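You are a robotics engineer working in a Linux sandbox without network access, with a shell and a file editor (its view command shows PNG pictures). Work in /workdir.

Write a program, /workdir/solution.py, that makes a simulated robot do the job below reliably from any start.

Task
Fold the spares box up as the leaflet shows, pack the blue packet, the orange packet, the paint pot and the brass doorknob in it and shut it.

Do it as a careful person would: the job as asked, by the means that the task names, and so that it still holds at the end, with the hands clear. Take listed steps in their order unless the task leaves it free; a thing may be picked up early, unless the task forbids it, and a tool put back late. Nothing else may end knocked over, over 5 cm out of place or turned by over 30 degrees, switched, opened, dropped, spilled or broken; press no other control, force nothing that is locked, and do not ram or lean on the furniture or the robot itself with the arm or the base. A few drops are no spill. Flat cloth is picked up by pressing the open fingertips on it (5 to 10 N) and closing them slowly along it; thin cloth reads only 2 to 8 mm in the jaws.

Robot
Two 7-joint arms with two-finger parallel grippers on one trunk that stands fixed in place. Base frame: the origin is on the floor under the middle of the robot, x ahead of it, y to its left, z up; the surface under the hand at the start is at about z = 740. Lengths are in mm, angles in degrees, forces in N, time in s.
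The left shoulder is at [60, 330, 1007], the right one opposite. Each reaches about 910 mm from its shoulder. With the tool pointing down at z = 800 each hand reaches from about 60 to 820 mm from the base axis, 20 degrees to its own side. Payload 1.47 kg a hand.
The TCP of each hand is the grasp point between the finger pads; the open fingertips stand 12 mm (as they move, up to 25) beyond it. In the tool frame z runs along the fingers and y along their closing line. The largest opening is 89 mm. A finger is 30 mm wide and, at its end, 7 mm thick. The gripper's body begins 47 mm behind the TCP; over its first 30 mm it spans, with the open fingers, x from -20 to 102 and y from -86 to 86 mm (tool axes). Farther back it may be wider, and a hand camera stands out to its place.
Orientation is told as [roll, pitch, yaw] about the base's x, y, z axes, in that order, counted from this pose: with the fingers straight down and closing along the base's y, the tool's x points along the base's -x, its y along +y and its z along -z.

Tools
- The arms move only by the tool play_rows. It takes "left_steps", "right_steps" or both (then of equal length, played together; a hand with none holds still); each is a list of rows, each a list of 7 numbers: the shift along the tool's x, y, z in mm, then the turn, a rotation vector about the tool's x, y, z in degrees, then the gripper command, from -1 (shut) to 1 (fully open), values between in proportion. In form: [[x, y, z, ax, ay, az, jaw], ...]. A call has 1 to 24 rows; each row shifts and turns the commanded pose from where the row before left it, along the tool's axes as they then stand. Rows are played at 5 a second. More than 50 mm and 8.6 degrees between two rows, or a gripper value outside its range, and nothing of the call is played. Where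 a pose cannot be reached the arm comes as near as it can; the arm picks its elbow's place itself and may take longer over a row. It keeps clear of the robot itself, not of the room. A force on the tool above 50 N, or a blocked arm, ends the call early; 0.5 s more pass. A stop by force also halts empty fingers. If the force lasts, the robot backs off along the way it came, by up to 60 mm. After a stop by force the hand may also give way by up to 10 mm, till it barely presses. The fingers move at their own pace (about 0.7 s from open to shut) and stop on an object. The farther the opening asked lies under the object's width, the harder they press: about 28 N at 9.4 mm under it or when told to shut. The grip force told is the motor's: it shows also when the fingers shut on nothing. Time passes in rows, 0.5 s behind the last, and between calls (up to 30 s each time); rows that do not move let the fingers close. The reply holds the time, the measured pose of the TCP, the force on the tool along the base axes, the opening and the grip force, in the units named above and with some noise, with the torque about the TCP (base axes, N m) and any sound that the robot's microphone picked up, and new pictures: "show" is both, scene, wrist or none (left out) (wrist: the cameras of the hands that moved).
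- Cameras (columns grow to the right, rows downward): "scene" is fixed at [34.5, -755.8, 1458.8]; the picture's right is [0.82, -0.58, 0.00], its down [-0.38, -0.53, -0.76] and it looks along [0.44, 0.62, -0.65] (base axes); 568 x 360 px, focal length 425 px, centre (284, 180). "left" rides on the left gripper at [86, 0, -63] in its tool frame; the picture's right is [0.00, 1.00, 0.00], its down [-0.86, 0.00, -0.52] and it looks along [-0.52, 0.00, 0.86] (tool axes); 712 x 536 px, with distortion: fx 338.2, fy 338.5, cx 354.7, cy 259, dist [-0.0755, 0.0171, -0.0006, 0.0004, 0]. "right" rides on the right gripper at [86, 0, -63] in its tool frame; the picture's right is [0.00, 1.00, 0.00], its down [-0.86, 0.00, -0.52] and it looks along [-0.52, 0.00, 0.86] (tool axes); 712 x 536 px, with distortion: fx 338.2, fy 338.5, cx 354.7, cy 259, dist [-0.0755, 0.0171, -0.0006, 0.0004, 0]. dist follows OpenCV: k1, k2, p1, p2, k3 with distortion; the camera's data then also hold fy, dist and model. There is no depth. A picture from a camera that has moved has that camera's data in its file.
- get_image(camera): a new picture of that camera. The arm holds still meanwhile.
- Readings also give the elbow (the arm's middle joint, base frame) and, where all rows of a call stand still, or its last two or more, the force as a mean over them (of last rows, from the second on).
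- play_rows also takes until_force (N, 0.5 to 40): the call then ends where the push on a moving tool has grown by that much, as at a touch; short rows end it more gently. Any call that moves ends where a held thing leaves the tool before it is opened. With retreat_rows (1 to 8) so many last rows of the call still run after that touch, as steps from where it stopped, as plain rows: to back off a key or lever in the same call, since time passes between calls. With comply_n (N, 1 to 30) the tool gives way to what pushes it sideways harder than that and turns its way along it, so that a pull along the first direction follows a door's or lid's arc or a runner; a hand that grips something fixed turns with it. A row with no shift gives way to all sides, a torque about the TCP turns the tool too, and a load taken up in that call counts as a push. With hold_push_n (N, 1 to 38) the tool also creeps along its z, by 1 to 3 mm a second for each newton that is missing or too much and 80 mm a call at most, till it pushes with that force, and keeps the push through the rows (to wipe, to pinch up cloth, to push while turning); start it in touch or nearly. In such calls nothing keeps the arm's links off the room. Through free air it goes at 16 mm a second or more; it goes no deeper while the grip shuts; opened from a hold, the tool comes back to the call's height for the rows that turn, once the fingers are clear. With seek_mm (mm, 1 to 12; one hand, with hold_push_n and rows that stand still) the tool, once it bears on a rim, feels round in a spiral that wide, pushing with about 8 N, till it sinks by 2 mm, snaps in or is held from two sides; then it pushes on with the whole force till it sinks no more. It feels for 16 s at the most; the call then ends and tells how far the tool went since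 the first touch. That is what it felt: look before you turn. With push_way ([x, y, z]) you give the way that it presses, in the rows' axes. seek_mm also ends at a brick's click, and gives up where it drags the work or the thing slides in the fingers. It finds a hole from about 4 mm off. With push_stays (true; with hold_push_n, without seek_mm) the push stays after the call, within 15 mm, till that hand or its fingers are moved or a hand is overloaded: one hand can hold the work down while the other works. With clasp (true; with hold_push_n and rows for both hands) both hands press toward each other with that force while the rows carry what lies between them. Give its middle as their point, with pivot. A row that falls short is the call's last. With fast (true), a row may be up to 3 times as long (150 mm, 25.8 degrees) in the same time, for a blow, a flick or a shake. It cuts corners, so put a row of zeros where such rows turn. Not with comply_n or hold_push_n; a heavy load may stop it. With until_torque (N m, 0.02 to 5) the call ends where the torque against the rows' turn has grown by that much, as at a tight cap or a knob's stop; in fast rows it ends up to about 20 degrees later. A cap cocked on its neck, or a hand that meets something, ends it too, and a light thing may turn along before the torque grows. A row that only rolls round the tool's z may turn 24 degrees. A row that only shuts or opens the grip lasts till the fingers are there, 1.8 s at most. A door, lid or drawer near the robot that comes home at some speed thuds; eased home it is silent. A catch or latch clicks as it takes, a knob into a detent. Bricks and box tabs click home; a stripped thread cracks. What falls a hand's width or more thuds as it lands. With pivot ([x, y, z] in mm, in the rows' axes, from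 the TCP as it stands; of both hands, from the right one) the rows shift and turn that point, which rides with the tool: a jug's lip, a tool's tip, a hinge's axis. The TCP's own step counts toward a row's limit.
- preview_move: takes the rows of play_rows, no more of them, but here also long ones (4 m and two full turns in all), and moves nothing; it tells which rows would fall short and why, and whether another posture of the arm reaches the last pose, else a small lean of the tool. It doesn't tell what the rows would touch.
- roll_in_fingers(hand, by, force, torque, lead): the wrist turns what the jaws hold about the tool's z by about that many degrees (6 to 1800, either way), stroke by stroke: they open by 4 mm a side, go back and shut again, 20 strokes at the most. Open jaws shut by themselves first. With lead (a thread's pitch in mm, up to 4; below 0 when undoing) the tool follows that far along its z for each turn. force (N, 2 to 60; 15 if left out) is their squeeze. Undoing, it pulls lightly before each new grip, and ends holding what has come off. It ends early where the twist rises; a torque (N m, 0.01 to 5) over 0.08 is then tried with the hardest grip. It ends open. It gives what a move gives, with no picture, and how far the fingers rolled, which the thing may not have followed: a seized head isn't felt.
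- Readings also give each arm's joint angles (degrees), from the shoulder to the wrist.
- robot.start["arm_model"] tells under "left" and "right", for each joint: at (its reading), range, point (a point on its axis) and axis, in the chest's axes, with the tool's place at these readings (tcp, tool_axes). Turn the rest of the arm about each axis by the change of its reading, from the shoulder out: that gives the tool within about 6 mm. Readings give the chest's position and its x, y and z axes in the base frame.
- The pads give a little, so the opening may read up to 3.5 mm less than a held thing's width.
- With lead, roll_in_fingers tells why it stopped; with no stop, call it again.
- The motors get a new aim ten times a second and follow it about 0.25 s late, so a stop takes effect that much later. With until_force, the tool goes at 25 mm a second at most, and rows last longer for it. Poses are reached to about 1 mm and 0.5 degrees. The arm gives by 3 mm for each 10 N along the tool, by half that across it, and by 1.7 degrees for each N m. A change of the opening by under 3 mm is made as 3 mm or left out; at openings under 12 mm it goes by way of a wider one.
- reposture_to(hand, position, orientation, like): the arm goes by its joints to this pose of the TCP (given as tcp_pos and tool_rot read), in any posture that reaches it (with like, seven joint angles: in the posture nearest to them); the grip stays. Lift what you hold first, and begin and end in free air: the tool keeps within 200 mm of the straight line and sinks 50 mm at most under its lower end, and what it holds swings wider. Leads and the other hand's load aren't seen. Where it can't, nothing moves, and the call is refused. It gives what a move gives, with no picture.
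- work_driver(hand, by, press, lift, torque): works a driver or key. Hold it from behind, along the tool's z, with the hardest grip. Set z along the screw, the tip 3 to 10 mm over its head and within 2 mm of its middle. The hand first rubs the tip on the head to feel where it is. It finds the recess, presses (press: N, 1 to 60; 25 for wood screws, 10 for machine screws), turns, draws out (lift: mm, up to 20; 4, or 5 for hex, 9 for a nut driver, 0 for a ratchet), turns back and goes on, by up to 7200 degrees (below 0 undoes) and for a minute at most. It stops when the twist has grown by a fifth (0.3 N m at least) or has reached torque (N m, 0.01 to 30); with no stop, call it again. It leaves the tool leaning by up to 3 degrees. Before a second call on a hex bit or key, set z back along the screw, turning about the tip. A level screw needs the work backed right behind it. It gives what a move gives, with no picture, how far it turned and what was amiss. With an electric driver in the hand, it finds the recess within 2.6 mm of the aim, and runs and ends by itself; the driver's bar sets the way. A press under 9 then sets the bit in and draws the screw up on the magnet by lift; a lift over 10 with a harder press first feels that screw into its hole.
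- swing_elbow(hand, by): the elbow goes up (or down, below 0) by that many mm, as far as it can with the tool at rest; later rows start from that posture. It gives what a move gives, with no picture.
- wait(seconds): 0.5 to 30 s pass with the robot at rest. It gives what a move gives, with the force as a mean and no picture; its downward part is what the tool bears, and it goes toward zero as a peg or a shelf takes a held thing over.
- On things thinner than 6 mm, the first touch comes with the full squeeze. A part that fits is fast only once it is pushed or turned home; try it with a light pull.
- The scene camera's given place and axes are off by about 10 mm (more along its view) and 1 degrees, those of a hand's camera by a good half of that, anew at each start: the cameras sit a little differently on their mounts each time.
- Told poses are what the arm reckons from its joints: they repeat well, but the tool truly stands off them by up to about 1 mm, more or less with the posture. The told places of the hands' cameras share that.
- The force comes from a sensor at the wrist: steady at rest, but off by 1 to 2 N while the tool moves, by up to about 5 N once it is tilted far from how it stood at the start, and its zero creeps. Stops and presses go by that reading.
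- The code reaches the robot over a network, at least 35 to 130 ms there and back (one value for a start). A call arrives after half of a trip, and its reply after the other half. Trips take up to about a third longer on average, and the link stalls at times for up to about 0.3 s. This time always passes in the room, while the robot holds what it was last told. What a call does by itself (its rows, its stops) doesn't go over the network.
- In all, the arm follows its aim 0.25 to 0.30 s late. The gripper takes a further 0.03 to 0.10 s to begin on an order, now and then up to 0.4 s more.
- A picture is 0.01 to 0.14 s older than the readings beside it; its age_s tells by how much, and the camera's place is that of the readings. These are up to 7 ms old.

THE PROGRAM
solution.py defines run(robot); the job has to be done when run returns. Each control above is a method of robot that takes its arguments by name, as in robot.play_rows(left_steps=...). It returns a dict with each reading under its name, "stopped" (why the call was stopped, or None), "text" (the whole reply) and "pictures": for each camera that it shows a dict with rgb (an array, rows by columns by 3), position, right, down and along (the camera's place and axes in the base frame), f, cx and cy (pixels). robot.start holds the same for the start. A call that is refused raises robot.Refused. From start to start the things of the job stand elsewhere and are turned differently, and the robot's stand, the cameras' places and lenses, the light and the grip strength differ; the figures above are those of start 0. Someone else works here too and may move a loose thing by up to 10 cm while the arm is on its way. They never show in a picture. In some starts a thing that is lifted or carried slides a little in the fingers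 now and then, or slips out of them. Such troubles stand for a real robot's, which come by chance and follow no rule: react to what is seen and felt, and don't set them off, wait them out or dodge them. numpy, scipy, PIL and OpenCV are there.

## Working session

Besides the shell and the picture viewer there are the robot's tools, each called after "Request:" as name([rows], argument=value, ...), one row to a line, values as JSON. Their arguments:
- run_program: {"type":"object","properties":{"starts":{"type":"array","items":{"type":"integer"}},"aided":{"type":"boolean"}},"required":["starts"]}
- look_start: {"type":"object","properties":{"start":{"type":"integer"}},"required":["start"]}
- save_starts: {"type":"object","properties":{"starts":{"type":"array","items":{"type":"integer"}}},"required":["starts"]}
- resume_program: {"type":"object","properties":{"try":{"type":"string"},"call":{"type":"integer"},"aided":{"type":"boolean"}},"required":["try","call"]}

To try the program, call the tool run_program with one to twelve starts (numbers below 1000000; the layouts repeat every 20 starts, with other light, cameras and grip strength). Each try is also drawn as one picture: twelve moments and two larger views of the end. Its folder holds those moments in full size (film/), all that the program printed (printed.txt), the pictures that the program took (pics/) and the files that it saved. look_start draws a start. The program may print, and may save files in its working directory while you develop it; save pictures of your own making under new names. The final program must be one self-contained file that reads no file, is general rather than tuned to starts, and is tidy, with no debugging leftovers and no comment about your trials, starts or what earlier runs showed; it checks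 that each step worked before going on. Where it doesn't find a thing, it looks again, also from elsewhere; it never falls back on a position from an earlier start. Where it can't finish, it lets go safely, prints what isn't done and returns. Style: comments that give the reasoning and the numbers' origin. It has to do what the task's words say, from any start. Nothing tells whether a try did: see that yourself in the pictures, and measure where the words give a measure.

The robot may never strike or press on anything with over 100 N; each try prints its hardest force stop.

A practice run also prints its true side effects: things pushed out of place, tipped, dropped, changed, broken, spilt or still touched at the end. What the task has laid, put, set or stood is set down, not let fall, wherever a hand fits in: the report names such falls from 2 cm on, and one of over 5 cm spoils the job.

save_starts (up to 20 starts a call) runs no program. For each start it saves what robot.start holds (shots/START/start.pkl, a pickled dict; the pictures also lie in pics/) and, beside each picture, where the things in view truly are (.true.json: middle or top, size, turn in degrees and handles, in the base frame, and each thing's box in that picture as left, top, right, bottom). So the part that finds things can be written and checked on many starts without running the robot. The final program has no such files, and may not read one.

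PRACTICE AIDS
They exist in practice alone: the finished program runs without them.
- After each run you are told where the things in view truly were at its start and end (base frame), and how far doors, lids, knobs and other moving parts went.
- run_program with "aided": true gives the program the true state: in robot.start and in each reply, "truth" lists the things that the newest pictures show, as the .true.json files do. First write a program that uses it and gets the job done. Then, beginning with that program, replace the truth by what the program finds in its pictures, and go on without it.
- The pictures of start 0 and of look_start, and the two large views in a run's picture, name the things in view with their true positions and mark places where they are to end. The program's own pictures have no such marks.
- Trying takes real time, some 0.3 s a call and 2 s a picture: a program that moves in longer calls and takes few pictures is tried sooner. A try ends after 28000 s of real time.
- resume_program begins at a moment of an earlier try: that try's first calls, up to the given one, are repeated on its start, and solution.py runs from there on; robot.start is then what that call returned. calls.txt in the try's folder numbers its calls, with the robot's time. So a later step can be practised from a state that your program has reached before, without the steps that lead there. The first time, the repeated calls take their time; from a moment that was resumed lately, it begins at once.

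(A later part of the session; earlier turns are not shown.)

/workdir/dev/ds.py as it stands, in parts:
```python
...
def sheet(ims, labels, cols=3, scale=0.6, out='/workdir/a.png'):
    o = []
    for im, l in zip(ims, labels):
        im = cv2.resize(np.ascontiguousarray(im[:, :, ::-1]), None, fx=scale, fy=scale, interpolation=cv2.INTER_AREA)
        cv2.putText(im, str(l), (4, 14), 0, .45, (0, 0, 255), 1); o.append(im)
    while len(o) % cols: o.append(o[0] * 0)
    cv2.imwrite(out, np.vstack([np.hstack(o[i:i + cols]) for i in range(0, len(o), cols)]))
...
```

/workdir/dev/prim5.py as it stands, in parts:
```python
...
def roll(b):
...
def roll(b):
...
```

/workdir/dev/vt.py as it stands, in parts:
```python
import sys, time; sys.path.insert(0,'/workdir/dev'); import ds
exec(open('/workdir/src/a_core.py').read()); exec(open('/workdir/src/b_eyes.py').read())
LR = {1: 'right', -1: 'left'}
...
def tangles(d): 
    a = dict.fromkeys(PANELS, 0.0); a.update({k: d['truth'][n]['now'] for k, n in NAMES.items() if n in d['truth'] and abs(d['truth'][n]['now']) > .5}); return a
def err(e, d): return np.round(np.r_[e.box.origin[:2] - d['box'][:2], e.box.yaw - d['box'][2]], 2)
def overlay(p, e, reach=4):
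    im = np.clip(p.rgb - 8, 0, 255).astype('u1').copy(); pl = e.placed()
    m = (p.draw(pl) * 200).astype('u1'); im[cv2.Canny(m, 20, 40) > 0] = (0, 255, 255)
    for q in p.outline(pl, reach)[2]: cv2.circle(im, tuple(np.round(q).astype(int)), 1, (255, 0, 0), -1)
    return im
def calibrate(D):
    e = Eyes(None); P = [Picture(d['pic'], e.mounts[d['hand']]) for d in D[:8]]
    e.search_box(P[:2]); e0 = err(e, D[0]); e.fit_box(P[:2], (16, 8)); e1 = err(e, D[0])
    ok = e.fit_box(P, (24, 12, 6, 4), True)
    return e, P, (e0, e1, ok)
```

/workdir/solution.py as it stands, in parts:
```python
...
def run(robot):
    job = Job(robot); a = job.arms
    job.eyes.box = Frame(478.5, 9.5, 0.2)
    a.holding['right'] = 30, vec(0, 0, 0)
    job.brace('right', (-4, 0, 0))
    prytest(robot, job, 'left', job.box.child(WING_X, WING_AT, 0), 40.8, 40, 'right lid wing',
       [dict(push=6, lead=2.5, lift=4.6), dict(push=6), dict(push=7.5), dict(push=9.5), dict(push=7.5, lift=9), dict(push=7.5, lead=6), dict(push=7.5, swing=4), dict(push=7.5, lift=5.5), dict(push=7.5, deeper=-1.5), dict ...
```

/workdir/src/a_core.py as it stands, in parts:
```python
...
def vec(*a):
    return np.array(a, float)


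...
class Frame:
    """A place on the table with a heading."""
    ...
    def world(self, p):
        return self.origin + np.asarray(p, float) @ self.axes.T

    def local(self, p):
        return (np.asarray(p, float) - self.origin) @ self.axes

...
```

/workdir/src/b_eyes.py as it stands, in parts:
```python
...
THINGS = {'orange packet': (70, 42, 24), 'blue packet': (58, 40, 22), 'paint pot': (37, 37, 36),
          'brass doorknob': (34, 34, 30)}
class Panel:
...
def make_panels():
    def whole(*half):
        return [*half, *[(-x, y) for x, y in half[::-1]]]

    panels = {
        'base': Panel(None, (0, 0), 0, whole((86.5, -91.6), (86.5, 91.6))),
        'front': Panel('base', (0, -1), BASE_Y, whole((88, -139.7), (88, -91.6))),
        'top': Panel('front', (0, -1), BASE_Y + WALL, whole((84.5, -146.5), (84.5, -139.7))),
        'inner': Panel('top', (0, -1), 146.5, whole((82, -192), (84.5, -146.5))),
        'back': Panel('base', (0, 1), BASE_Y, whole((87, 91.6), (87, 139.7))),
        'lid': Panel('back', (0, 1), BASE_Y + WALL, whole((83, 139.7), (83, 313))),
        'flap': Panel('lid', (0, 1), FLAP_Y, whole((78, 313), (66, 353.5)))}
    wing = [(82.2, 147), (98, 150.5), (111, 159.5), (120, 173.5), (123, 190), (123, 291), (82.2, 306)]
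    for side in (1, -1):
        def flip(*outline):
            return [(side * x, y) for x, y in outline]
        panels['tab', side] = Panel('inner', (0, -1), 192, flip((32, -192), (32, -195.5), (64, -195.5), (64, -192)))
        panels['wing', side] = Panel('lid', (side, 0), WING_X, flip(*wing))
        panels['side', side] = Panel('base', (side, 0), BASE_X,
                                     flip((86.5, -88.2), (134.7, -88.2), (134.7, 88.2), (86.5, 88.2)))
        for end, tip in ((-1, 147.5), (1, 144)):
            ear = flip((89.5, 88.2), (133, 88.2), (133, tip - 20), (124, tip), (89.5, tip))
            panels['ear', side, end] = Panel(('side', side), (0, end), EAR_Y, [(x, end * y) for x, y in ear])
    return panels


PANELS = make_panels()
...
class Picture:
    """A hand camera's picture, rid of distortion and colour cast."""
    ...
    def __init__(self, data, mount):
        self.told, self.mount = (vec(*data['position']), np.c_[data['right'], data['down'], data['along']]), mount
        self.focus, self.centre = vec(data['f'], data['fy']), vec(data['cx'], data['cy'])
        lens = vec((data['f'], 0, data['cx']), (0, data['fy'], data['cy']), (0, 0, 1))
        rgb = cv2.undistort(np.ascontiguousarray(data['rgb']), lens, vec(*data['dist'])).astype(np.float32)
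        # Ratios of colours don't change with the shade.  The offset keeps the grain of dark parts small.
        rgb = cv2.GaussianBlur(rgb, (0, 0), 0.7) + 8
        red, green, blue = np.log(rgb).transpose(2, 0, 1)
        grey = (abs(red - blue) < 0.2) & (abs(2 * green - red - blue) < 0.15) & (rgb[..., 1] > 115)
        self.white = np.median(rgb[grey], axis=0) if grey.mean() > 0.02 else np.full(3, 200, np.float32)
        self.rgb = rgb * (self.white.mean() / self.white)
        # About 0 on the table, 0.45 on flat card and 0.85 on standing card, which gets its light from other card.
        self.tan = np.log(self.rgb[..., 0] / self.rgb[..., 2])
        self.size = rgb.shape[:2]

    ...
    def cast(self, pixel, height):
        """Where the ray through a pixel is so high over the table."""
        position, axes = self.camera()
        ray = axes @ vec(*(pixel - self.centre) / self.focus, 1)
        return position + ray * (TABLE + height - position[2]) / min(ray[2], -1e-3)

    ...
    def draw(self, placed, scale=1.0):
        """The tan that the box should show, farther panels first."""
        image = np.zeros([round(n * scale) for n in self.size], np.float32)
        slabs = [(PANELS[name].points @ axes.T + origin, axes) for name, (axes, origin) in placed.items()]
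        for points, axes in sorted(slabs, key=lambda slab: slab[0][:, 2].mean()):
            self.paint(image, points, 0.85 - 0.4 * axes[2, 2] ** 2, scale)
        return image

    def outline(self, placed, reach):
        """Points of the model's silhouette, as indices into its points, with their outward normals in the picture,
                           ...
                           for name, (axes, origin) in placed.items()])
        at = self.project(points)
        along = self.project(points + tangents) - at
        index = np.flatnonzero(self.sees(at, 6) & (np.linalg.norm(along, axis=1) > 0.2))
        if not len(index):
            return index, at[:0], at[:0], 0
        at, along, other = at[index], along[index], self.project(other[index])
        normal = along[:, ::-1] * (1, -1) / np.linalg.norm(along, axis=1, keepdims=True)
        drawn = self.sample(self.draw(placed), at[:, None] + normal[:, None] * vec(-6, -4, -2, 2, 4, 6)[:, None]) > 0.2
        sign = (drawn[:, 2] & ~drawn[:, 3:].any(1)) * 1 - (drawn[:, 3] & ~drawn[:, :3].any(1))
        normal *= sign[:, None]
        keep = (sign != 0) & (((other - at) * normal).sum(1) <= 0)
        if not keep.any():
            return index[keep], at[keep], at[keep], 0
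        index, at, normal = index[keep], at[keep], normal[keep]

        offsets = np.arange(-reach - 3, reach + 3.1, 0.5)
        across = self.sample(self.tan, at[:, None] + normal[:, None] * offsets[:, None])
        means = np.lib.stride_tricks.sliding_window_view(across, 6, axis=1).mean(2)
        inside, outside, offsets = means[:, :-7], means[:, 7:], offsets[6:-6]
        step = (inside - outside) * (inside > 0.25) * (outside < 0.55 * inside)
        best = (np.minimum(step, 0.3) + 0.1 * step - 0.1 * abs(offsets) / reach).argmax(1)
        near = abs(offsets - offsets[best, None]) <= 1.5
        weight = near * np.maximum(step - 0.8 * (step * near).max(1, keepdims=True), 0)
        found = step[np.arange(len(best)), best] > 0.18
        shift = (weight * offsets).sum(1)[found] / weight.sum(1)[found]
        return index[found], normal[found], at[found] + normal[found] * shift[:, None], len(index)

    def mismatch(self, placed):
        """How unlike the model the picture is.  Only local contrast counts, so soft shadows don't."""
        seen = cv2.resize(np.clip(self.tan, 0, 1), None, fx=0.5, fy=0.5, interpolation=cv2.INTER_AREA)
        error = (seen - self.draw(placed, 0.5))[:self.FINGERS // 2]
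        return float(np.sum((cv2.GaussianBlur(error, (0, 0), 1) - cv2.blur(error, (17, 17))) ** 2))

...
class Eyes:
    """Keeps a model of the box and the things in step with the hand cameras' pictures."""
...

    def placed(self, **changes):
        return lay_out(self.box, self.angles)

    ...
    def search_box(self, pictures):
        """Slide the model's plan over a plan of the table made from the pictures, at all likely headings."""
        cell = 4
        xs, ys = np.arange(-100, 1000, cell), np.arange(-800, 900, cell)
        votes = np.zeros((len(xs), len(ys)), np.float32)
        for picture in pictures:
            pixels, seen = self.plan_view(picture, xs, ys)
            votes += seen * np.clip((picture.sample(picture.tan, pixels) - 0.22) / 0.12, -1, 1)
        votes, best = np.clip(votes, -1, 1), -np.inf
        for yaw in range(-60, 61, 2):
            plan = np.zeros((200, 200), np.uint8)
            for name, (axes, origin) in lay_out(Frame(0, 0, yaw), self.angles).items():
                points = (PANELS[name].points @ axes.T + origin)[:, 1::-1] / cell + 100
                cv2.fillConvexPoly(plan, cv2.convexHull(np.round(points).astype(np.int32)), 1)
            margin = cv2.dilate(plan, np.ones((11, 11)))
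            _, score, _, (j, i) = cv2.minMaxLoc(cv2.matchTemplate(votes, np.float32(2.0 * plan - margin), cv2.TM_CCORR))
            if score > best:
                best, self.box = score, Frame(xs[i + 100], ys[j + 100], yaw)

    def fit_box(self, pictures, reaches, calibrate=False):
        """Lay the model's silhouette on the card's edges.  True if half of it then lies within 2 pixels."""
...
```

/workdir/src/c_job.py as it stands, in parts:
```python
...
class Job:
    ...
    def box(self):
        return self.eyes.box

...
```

View /workdir/a.png

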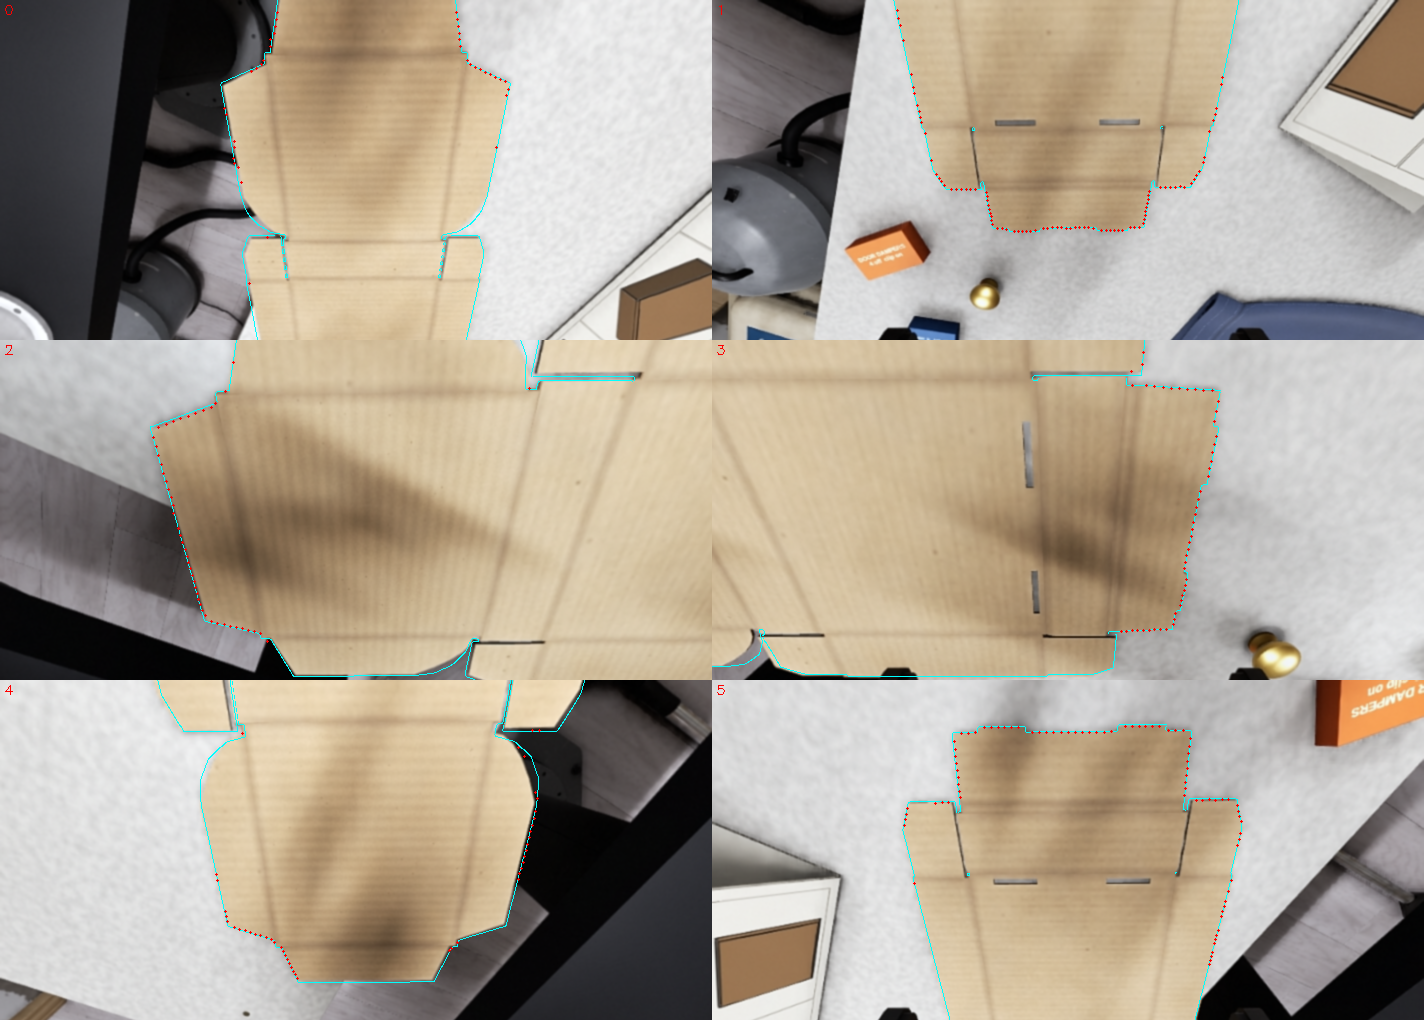

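```bash
cd /workdir; python3 - <<'EOF'
exec(open('/workdir/dev/vt.py').read())
import glob
R=[];T=[]
for r in sorted(glob.glob('runs/042_*')+['runs/039_start6']):
    D = ds.run(r[5:]); e = Eyes(None); e.box = Frame(*D[0]['box'])
    for d in D[:8]:
        p = Picture(d['pic'], np.zeros(6)); m = cv2.erode((p.draw(e.placed())>0).astype('u1'), np.ones((41,41)))>0; m[300:]=0
        R.append(p.rgb[...,1][m][::50]); T.append(p.tan[m][::50])
R=np.concatenate(R);T=np.concatenate(T)
for a in range(60,270,15):
    k=(R>=a)&(R<a+15)
    if k.sum()>20: print(a,k.sum(),np.percentile(T[k],[2,50,98]).round(2))
EOF
```

```text
60 156 [0.35 0.54 0.63]
75 330 [0.31 0.52 0.58]
90 584 [0.3  0.48 0.53]
105 1222 [0.26 0.46 0.51]
120 2216 [0.26 0.45 0.5 ]
135 4523 [0.24 0.43 0.47]
150 6260 [0.21 0.4  0.45]
165 9223 [0.19 0.37 0.44]
180 12680 [0.14 0.32 0.41]
195 16201 [0.09 0.29 0.36]
210 11216 [0.06 0.28 0.33]
225 2228 [0.22 0.26 0.3 ]
240 305 [-0.01  0.21  0.24]
255 27 [-0.05 -0.05 -0.02]
```

```bash
cd /workdir; python3 - <<'EOF'
s=open('src/b_eyes.py').read()
s=s.replace('''        # About 0 on the table, 0.45 on flat card and 0.85 on standing card, which gets its light from other card.
        self.tan = np.log(self.rgb[..., 0] / self.rgb[..., 2])
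''','''        # Card looks paler the brighter it is.  Scaled by that, its tan is about 0 on the table, 1 on flat card and
        # 1.6 on standing card, which gets its light from other card.
        pale = np.interp(self.rgb[..., 1], (60, 130, 200, 250), (0.55, 0.44, 0.30, 0.22))
        self.tan = np.float32(np.log(self.rgb[..., 0] / self.rgb[..., 2]) / pale)
''')
s=s.replace("0.85 - 0.4 * axes[2, 2] ** 2","1.6 - 0.6 * axes[2, 2] ** 2").replace("[:, None]) > 0.2\n","[:, None]) > 0.5\n")
s=s.replace("(inside > 0.25) * (outside < 0.55 * inside)","(inside > 0.6) * (outside < 0.6)").replace("np.minimum(step, 0.3) + 0.1 * step - 0.1 * abs(offsets) / reach","np.minimum(step, 0.7) + 0.3 * step - 0.2 * abs(offsets) / reach").replace("best] > 0.18","best] > 0.45")
s=s.replace("np.clip(self.tan, 0, 1)","np.clip(self.tan, 0, 1.8)").replace("pixels) - 0.22) / 0.12","pixels) - 0.55) / 0.25")
open('src/b_eyes.py','w').write(s)
EOF
cat > dev/t1.py <<'EOF'
exec(open('/workdir/dev/vt.py').read())
import glob
np.set_printoptions(suppress=True, linewidth=200)
flat=np.vstack([p.points for p in PANELS.values()]); tg=np.vstack([p.tangents for p in PANELS.values()]); acc=[]
for r in sorted(glob.glob('runs/039_start6')+glob.glob('runs/042_*')):
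    D = ds.run(r[5:]); e, P, info = calibrate(D)
    print(r[5:], err(e, D[0]), np.round(e.quality,2), e.mounts['left'].round(1), e.mounts['right'].round(1))
    for p in P[2:]:
        idx,n,at,_=p.outline(e.placed(),8)
        for i,a in zip(idx,at): acc.append([*e.box.local(p.cast(a,flat[i,2]))[:2],flat[i,2]])
acc=np.array(acc); S=5
im=np.full((170*S,580*S//1,3),255,'u1')
f=lambda x,y:(int((y+210)*S),int((150-abs(x))*S))
for p in PANELS.values():
    q=p.points[:len(p.points)//2]
    for a,b in zip(q,np.roll(q,-1,0)): cv2.line(im,f(*a[:2]),f(*b[:2]),(0,200,0),1)
for x,y,z in acc: cv2.circle(im,f(x,y),1,(0,0,255) if z else (255,0,0),-1)
for y in range(-200,360,20): cv2.putText(im,str(y),f(146,y),0,.35,(0,0,0)); cv2.line(im,f(150,y),f(144,y),(0,0,0))
for x in range(0,150,10):
    for y0 in (-208,92): cv2.putText(im,str(x),f(x,y0),0,.35,(0,0,0))
cv2.imwrite('a.png',np.vstack([im[:560,:1450],im[:560,1450:]]))
EOF
python3 dev/t1.py
```

```text
039_start6 [ 0.85 -0.18  0.32] [ 965.   1057.      0.38] [ 1.9  3.6 -2.   0.1 -0.1 -0.2] [  1.2  -4.2 -13.    0.1   0.4  -0.2]
042_start10 [-0.61  0.19 -0.34] [801.   914.     0.47] [  4.3  -2.1 -19.2   0.4  -0.2   0.6] [-6.3 -1.4  4.2 -0.9  0.9  0.5]
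042_start13 [-0.93 -0.22 -0.53] [ 863.   1012.      0.41] [ 7.5 -2.9 -9.4  0.2 -0.6 -0.1] [  0.7   2.2 -10.   -0.3   0.2  -0.3]
042_start16 [1.23 0.15 0.52] [851.   977.     0.33] [-0.4  1.1 -7.8 -0.6  0.2 -0.9] [-1.1  1.  -9.8 -0.2  0.4 -0.2]
042_start2 [-0.48  0.69 -0.02] [ 882.  1004.     0.4] [-0.3  0.6  2.1 -0.2  0.6  0.4] [-4.5  2.9 -6.3 -0.   0.4 -0.1]
042_start3 [-0.79  0.41 -0.27] [721.   912.     0.48] [-7.7 -2.3  7.5 -0.2 -0.5  0.2] [-1.2  2.6  4.5 -0.6 -0.4  0.4]
```

View /workdir/a.png

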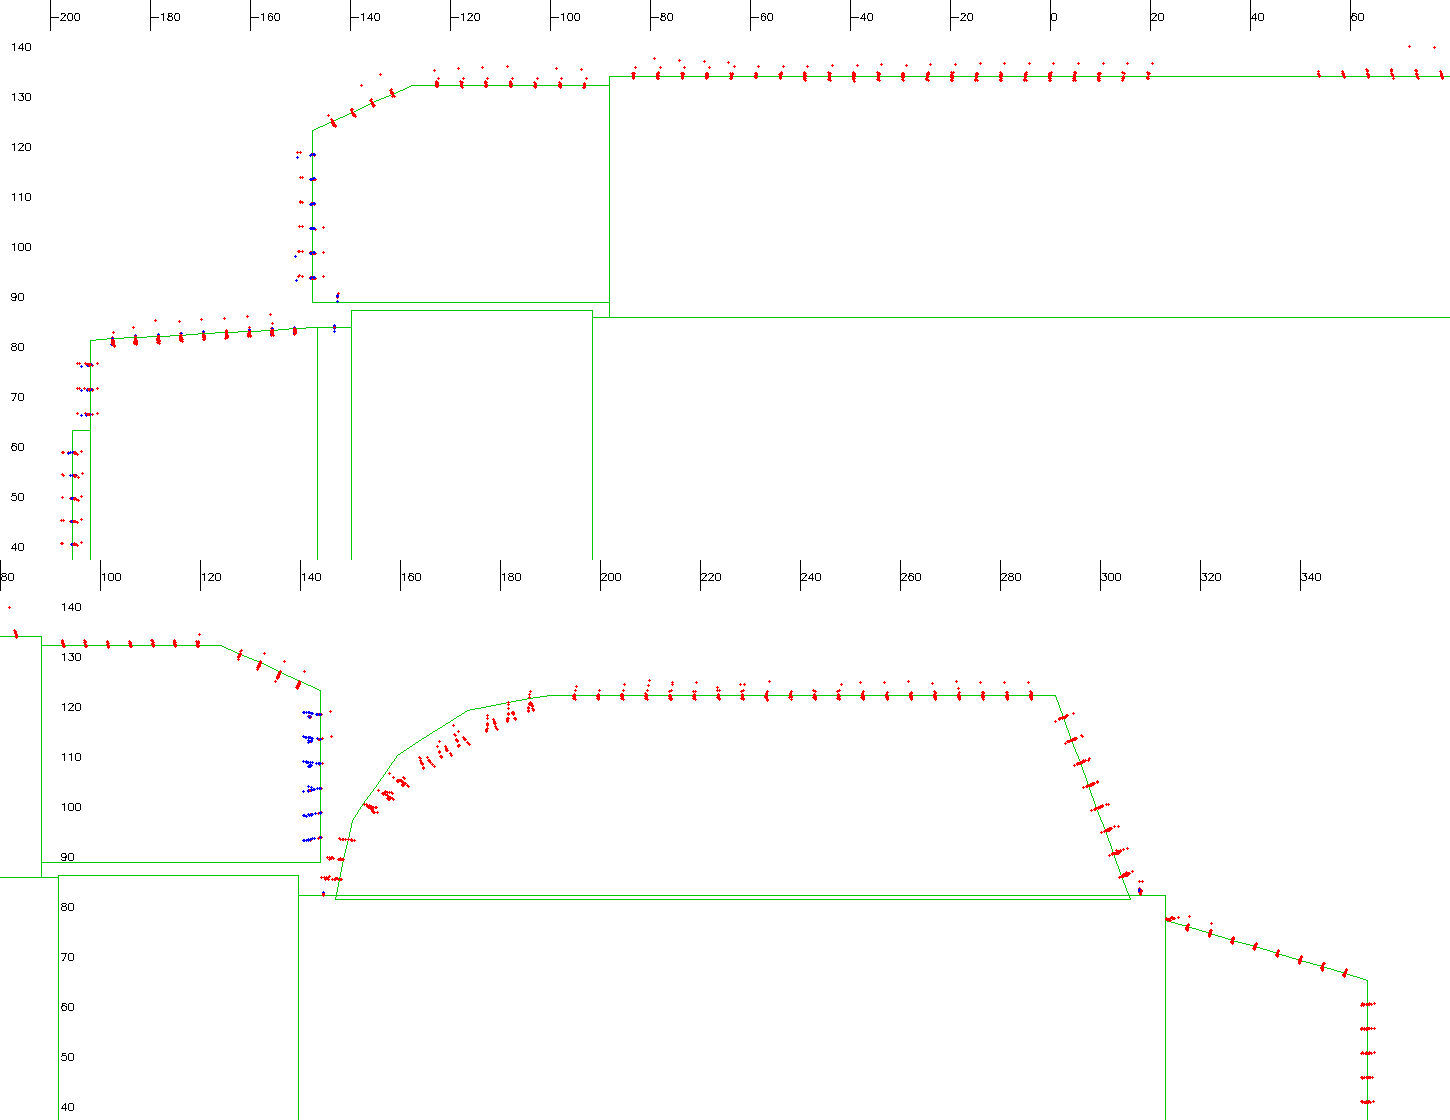

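```bash
cd /workdir; python3 - <<'EOF'
s=open('src/b_eyes.py').read()
s=s.replace("wing = [(82.2, 147), (98, 150.5), (111, 159.5), (120, 173.5), (123, 190), (123, 291), (82.2, 306)]","wing = [(82.2, 146), (94, 149.5), (101, 154.5), (109, 165), (117, 178), (123, 191), (123, 291), (82.2, 306.5)]")
s=s.replace("whole((82, -192), (84.5, -146.5))","whole((81.5, -192), (84, -146.5))").replace("def placed(self, **changes):","def placed(self):")
s+='''
    def measure(self, picture, panel):
        """Find how far a panel is bent.  A side's ears splay as it goes over; the front has three creases."""
        def scan(name, low, high, step=3):
            self.scan(picture, [{name: a} for a in np.arange(low, high + 1, step)])

        if panel[0] == 'side':
            ears = [('ear', panel[1], end) for end in (1, -1)]
            self.scan(picture, [{panel: a, **dict.fromkeys(ears, ear * (a > 60))}
                                for a in range(0, 121, 3) for ear in (0, -15, -30)])
            for ear in ears:
                scan(ear, -60, 12)
        elif panel[0] == 'ear':
            scan(panel, -60, 130)
        elif panel == 'front':
            self.scan(picture, [dict(front=a, top=b, inner=c) for a in (0, 15, 30, 42, 52, 62, 75)
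                                for b in (0, 20, 40, 55, 70) for c in (0, 7, 30, 50, 70) if c <= b <= 2 * a]
                      + [dict(front=89.5, top=89.5, inner=90)])
        elif panel == 'lid':
            self.scan(picture, [dict(back=a, lid=b) for a in range(0, 91, 6) for b in range(0, 93, 6) if b < 2 * a + 20]
                      + [dict(back=88, lid=93, flap=87)])
        else:
            scan(panel, 0, 120)
'''
open('src/b_eyes.py','w').write(s)
EOF
cat > dev/t2.py <<'EOF'
exec(open('/workdir/dev/vt.py').read())
import glob
np.set_printoptions(suppress=True, linewidth=200)
bad=[]
for r in sys.argv[1:]:
    D = ds.run(r); e, P, info = calibrate(D); print(r, err(e, D[0]), e.mounts['left'].round(1), e.mounts['right'].round(1)); out=[]
    for i,d in enumerate(D):
        if i<9 or d['tag'] in THINGS: continue
        p=Picture(d['pic'],e.mounts[d['hand']]); tag=d['tag']; ta=tangles(d)
        if np.linalg.norm(err(e,d))>12: e.box=Frame(*(vec(*d['box'])+(4,-4,1.5)))
        if tag and len(tag)==1: tag=tag[0]
        t=time.time()
        if tag:
            e.measure(p,tag)
        ok=e.fit_box([p],(14,7,4))
        if tag:
            e.measure(p,tag); ok=e.fit_box([p],(4,))
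        c=p.cast(vec(356,150),0); tb=Frame(*d['box']); le=(e.box.world(tb.local(c))-c)[:2]
        names={'front':['front','top','inner'],'lid':['back','lid']}.get(tag,[tag]) if tag else []
        out.append(f"{i}{d['hand'][0]}{'' if ok else '!!'} {le[0]:.1f},{le[1]:.1f},{err(e,d)[2]:.1f} q{e.quality[0]}/{e.quality[1]}"+''.join(f" {n if isinstance(n,str) else n[0]} {e.angles[n]:.0f}/{ta[n]:.0f}" for n in names))
        if not ok or abs(le).max()>2 or any(abs(e.angles[n]-ta[n])>6 for n in names): bad.append((overlay(p,e)[:340],f'{r} {i}'))
    print(' | '.join(out))
if bad: ds.sheet([b[0] for b in bad[:12]],[b[1] for b in bad[:12]],3,.8)
EOF
python3 dev/t2.py 039_start6 039_start10 042_start2 042_start3 042_start13 042_start16
```

```text
039_start6 [ 0.89 -0.37  0.32] [ 1.4  3.9 -1.7  0.2 -0.  -0.2] [  1.7  -4.2 -13.    0.1   0.4  -0.2]
13l -0.6,-0.2,0.1 q93/108 | 14l -0.7,0.5,0.7 q94/104 | 15l -0.8,0.5,0.5 q124/137 side 86/86 | 16l -0.4,-0.3,0.2 q93/103 | 17l -0.4,0.4,0.3 q136/148 side 90/90 | 18l 0.4,-0.6,0.4 q88/93 ear 87/86 | 19l -0.6,-1.2,0.6 q79/80 ear 84/86 | 20r 0.8,0.3,0.1 q116/121 | 21r 2.0,0.3,-0.1 q80/80 ear 90/85 | 22r 0.9,1.6,0.4 q62/62 ear 87/86 | 23r 1.4,0.7,0.3 q88/95 | 24r 1.6,-0.2,0.2 q92/94 front 0/0 top 0/0 inner 0/0 | 25r 1.2,0.7,0.1 q74/74 front 0/0 top 0/0 inner 0/0 | 26l -0.6,-0.8,0.4 q102/102 | 27l -1.3,-0.4,0.3 q78/82 | 28l -1.2,-0.4,0.4 q83/88 wing 95/95 | 29l -0.1,-1.0,0.4 q77/78
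039_start10 [-0.47 -0.23 -0.28] [  4.4  -1.1 -18.5   0.5  -0.2   0.6] [-7.3 -2.5  4.  -1.1  1.   0.5]
13l 0.2,-1.8,-0.5 q99/108 | 14l 0.5,0.1,-0.2 q93/110 | 15l 1.2,1.0,-0.3 q131/151 side 89/88 | 16l 1.0,0.2,-0.5 q90/109 | 17l 0.7,0.4,-0.5 q134/158 side 91/90 | 18l 1.3,-0.8,-0.4 q98/99 ear 84/85 | 19l -0.4,-0.9,-0.3 q89/89 ear 87/86 | 20r -2.6,2.3,-0.3 q104/117 | 21r 0.3,1.0,-0.3 q65/78 ear 90/85 | 22r -2.5,4.0,-0.4 q54/55 ear 86/85 | 23r -2.7,2.4,-0.5 q73/73 | 24r -7.3,-10.2,-0.3 q78/90 front 74/52 top 69/55 inner 30/7 | 25r!! 5.5,-4.6,1.2 q3/60 front 15/89 top 0/93 inner 0/86 | 26l 0.5,-0.0,-0.3 q106/106 | 27l 0.4,-0.4,-0.4 q85/85 | 28l 0.1,-0.9,-0.4 q90/91 wing 96/95 | 29l 1.1,-0.6,-0.3 q85/88
042_start2 [-0.5   0.79 -0.02] [-0.2  0.6  2.  -0.2  0.6  0.4] [-3.9  3.1 -6.1 -0.   0.3 -0.1]
12r!! -7.0,2.2,-1.1 q34/101 | 15l -0.2,1.5,-0.1 q123/123 | 16r 0.1,-1.5,-0.1 q103/104 | 17l -0.6,1.3,-0.1 q123/123 | 18r -0.5,-1.8,-0.2 q103/104 | 19l -0.7,1.7,-0.1 q122/122 | 20r -0.3,-1.9,-0.1 q105/105 | 21l -0.6,1.4,-0.1 q111/111 | 22l -1.1,1.4,0.0 q100/101 | 23l -0.5,1.8,-0.1 q128/136 side 87/86 | 24l 0.1,1.3,-0.3 q92/102 | 25l -0.3,2.2,-0.3 q137/146 side 91/90 | 26l -0.1,1.6,-0.1 q90/91 ear 90/90 | 27l -1.0,1.1,0.1 q74/76 ear 87/90 | 28r -0.6,-2.9,-0.1 q110/118 | 29r 0.5,-2.3,-0.6 q78/82 ear 90/90 | 30r -1.1,-1.9,0.1 q61/61 ear 87/90 | 31r -0.3,-3.1,-0.1 q83/88 | 32r -1.4,-2.5,-0.3 q155/165 front 52/52 top 56/55 inner 6/8 | 33r!! -1.2,9.6,-0.2 q41/100 front 75/89 top 52/89 inner 49/90 | 34l -1.0,1.2,-0.1 q102/102 | 35l -1.3,1.6,-0.1 q76/76 | 36l -1.2,1.0,-0.1 q78/80 wing 96/95 | 37l 0.1,1.0,-0.1 q77/78 | 38l 0.1,1.0,-0.0 q75/81 wing 96/96 | 39l -0.5,0.3,-0.1 q68/68 | 40l -0.2,-0.6,-0.1 q54/58 flap 56/60 | 41r -1.0,-0.4,-0.3 q199/202 | 46r -0.9,-1.3,-0.3 q211/212 | 47l -0.4,0.2,-0.2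 q94/95 | 48r -0.6,0.8,0.3 q104/105 back 90/90 lid 84/70 | 49r -1.2,-0.4,0.1 q184/184 back 86/90 lid 93/93
042_start3 [-0.67  0.2  -0.27] [-7.7 -2.8  8.1 -0.3 -0.5  0.2] [-0.8  2.8  4.6 -0.6 -0.4  0.4]
11l 0.2,0.7,-0.0 q120/121 | 12r -1.3,0.5,-0.4 q100/100 | 13l 0.4,0.8,-0.2 q93/122 | 14r -2.1,0.1,-0.3 q84/101 | 15l 0.9,0.8,-0.2 q110/119 | 16r -1.6,0.3,-0.4 q94/101 | 17l 1.6,-1.0,0.1 q93/109 | 18l 1.2,0.1,0.1 q90/100 | 19l 0.3,0.1,0.1 q135/143 side 91/91 | 20l 1.1,0.3,-0.3 q70/98 | 21l 1.0,1.4,-0.2 q83/104 side 0/0 | 22l 1.3,0.3,-0.1 q58/76 ear 3/0 | 23l 0.2,0.2,-0.1 q71/83 ear 87/90 | 24r -0.7,0.5,-0.4 q95/99 | 25r -1.3,-0.4,-0.2 q87/90 ear -0/0 | 26r -2.7,1.3,0.0 q62/62 ear 90/89 | 27r -1.6,0.8,-0.4 q77/77 | 28r -1.1,0.9,-0.3 q151/151 front 52/52 top 55/56 inner 6/5 | 29r -1.9,0.5,-0.3 q83/83 front 90/89 top 90/88 inner 90/91 | 30l 1.3,-0.3,-0.0 q101/101 | 31l -0.2,0.1,-0.1 q77/78 | 32l -0.1,0.2,-0.1 q85/85 wing 0/0 | 33l 1.7,0.3,-0.1 q84/86 | 34l 1.8,0.1,-0.1 q88/92 wing 0/1 | 35l 0.7,-0.3,0.0 q71/80 | 36l 0.8,-0.7,-0.1 q59/63 flap 62/64 | 37r -2.0,-0.2,-0.4 q131/131 | 42r -1.7,0.3,-0.4 q134/134 | 43l 1.2,-0.1,-0.1 q100/100 | 44r -0.7,1.5,-0.4 q65/67 back 88/91 lid 93/40 | 45r -2.1,1.1,-0.5 q111/113 back 43/91 lid 0/17
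042_start13 [-0.84 -0.23 -0.52] [ 7.3 -2.8 -9.3  0.3 -0.6 -0.1] [ 0.7  2.4 -9.9 -0.2  0.1 -0.3]
12l 0.9,-1.8,-0.7 q149/149 | 13r -1.6,-0.5,-0.5 q77/105 | 14l 1.4,-1.8,-0.5 q149/150 | 15r -0.2,-0.8,-0.4 q102/105 | 16l 1.0,-2.1,-0.6 q119/147 | 17r -1.3,-1.0,-0.3 q85/107 | 18l 1.4,-1.0,-0.5 q93/114 | 19l 1.3,0.3,-0.1 q98/107 | 20l 0.6,0.1,-0.3 q137/151 side 88/87 | 21l 0.0,-0.9,-0.9 q79/106 | 22l 0.6,-1.2,-0.2 q131/150 side 92/91 | 23l 1.8,-1.5,-0.1 q93/97 ear 90/89 | 24l 1.9,-1.8,-0.4 q87/87 ear 90/90 | 25r -0.4,-0.0,-0.3 q101/120
042_start16 [1.22 0.06 0.52] [-0.5  0.6 -7.7 -0.7  0.2 -0.9] [-0.9  0.7 -9.8 -0.3  0.4 -0.2]
11l -0.9,-0.8,0.6 q110/126 | 12r 2.3,0.7,0.5 q106/106 | 13l -0.5,-0.6,0.5 q95/126 | 14r 2.4,0.7,0.5 q97/105 | 15l -0.8,-0.3,0.3 q90/126 | 16r 1.9,0.7,0.5 q86/106 | 17l -0.0,-0.4,0.4 q93/115 | 18l -1.1,-0.8,0.5 q95/105 | 19l -0.7,-0.3,0.5 q128/139 side 87/86 | 20l -0.4,0.3,-0.1 q67/106 | 21l -0.4,0.1,0.3 q127/151 side 90/90 | 22l -0.4,-0.8,0.6 q91/96 ear 90/91 | 23l -1.5,-0.7,0.4 q87/88 ear 90/90 | 24r 1.5,0.4,0.4 q99/118 | 25r 2.3,1.7,-0.0 q84/84 ear 87/92 | 26r 0.6,1.8,0.6 q61/63 ear 87/90 | 27r 1.1,0.5,0.2 q84/88 | 28r 0.7,0.5,0.4 q148/172 front 52/52 top 57/56 inner 5/7
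```

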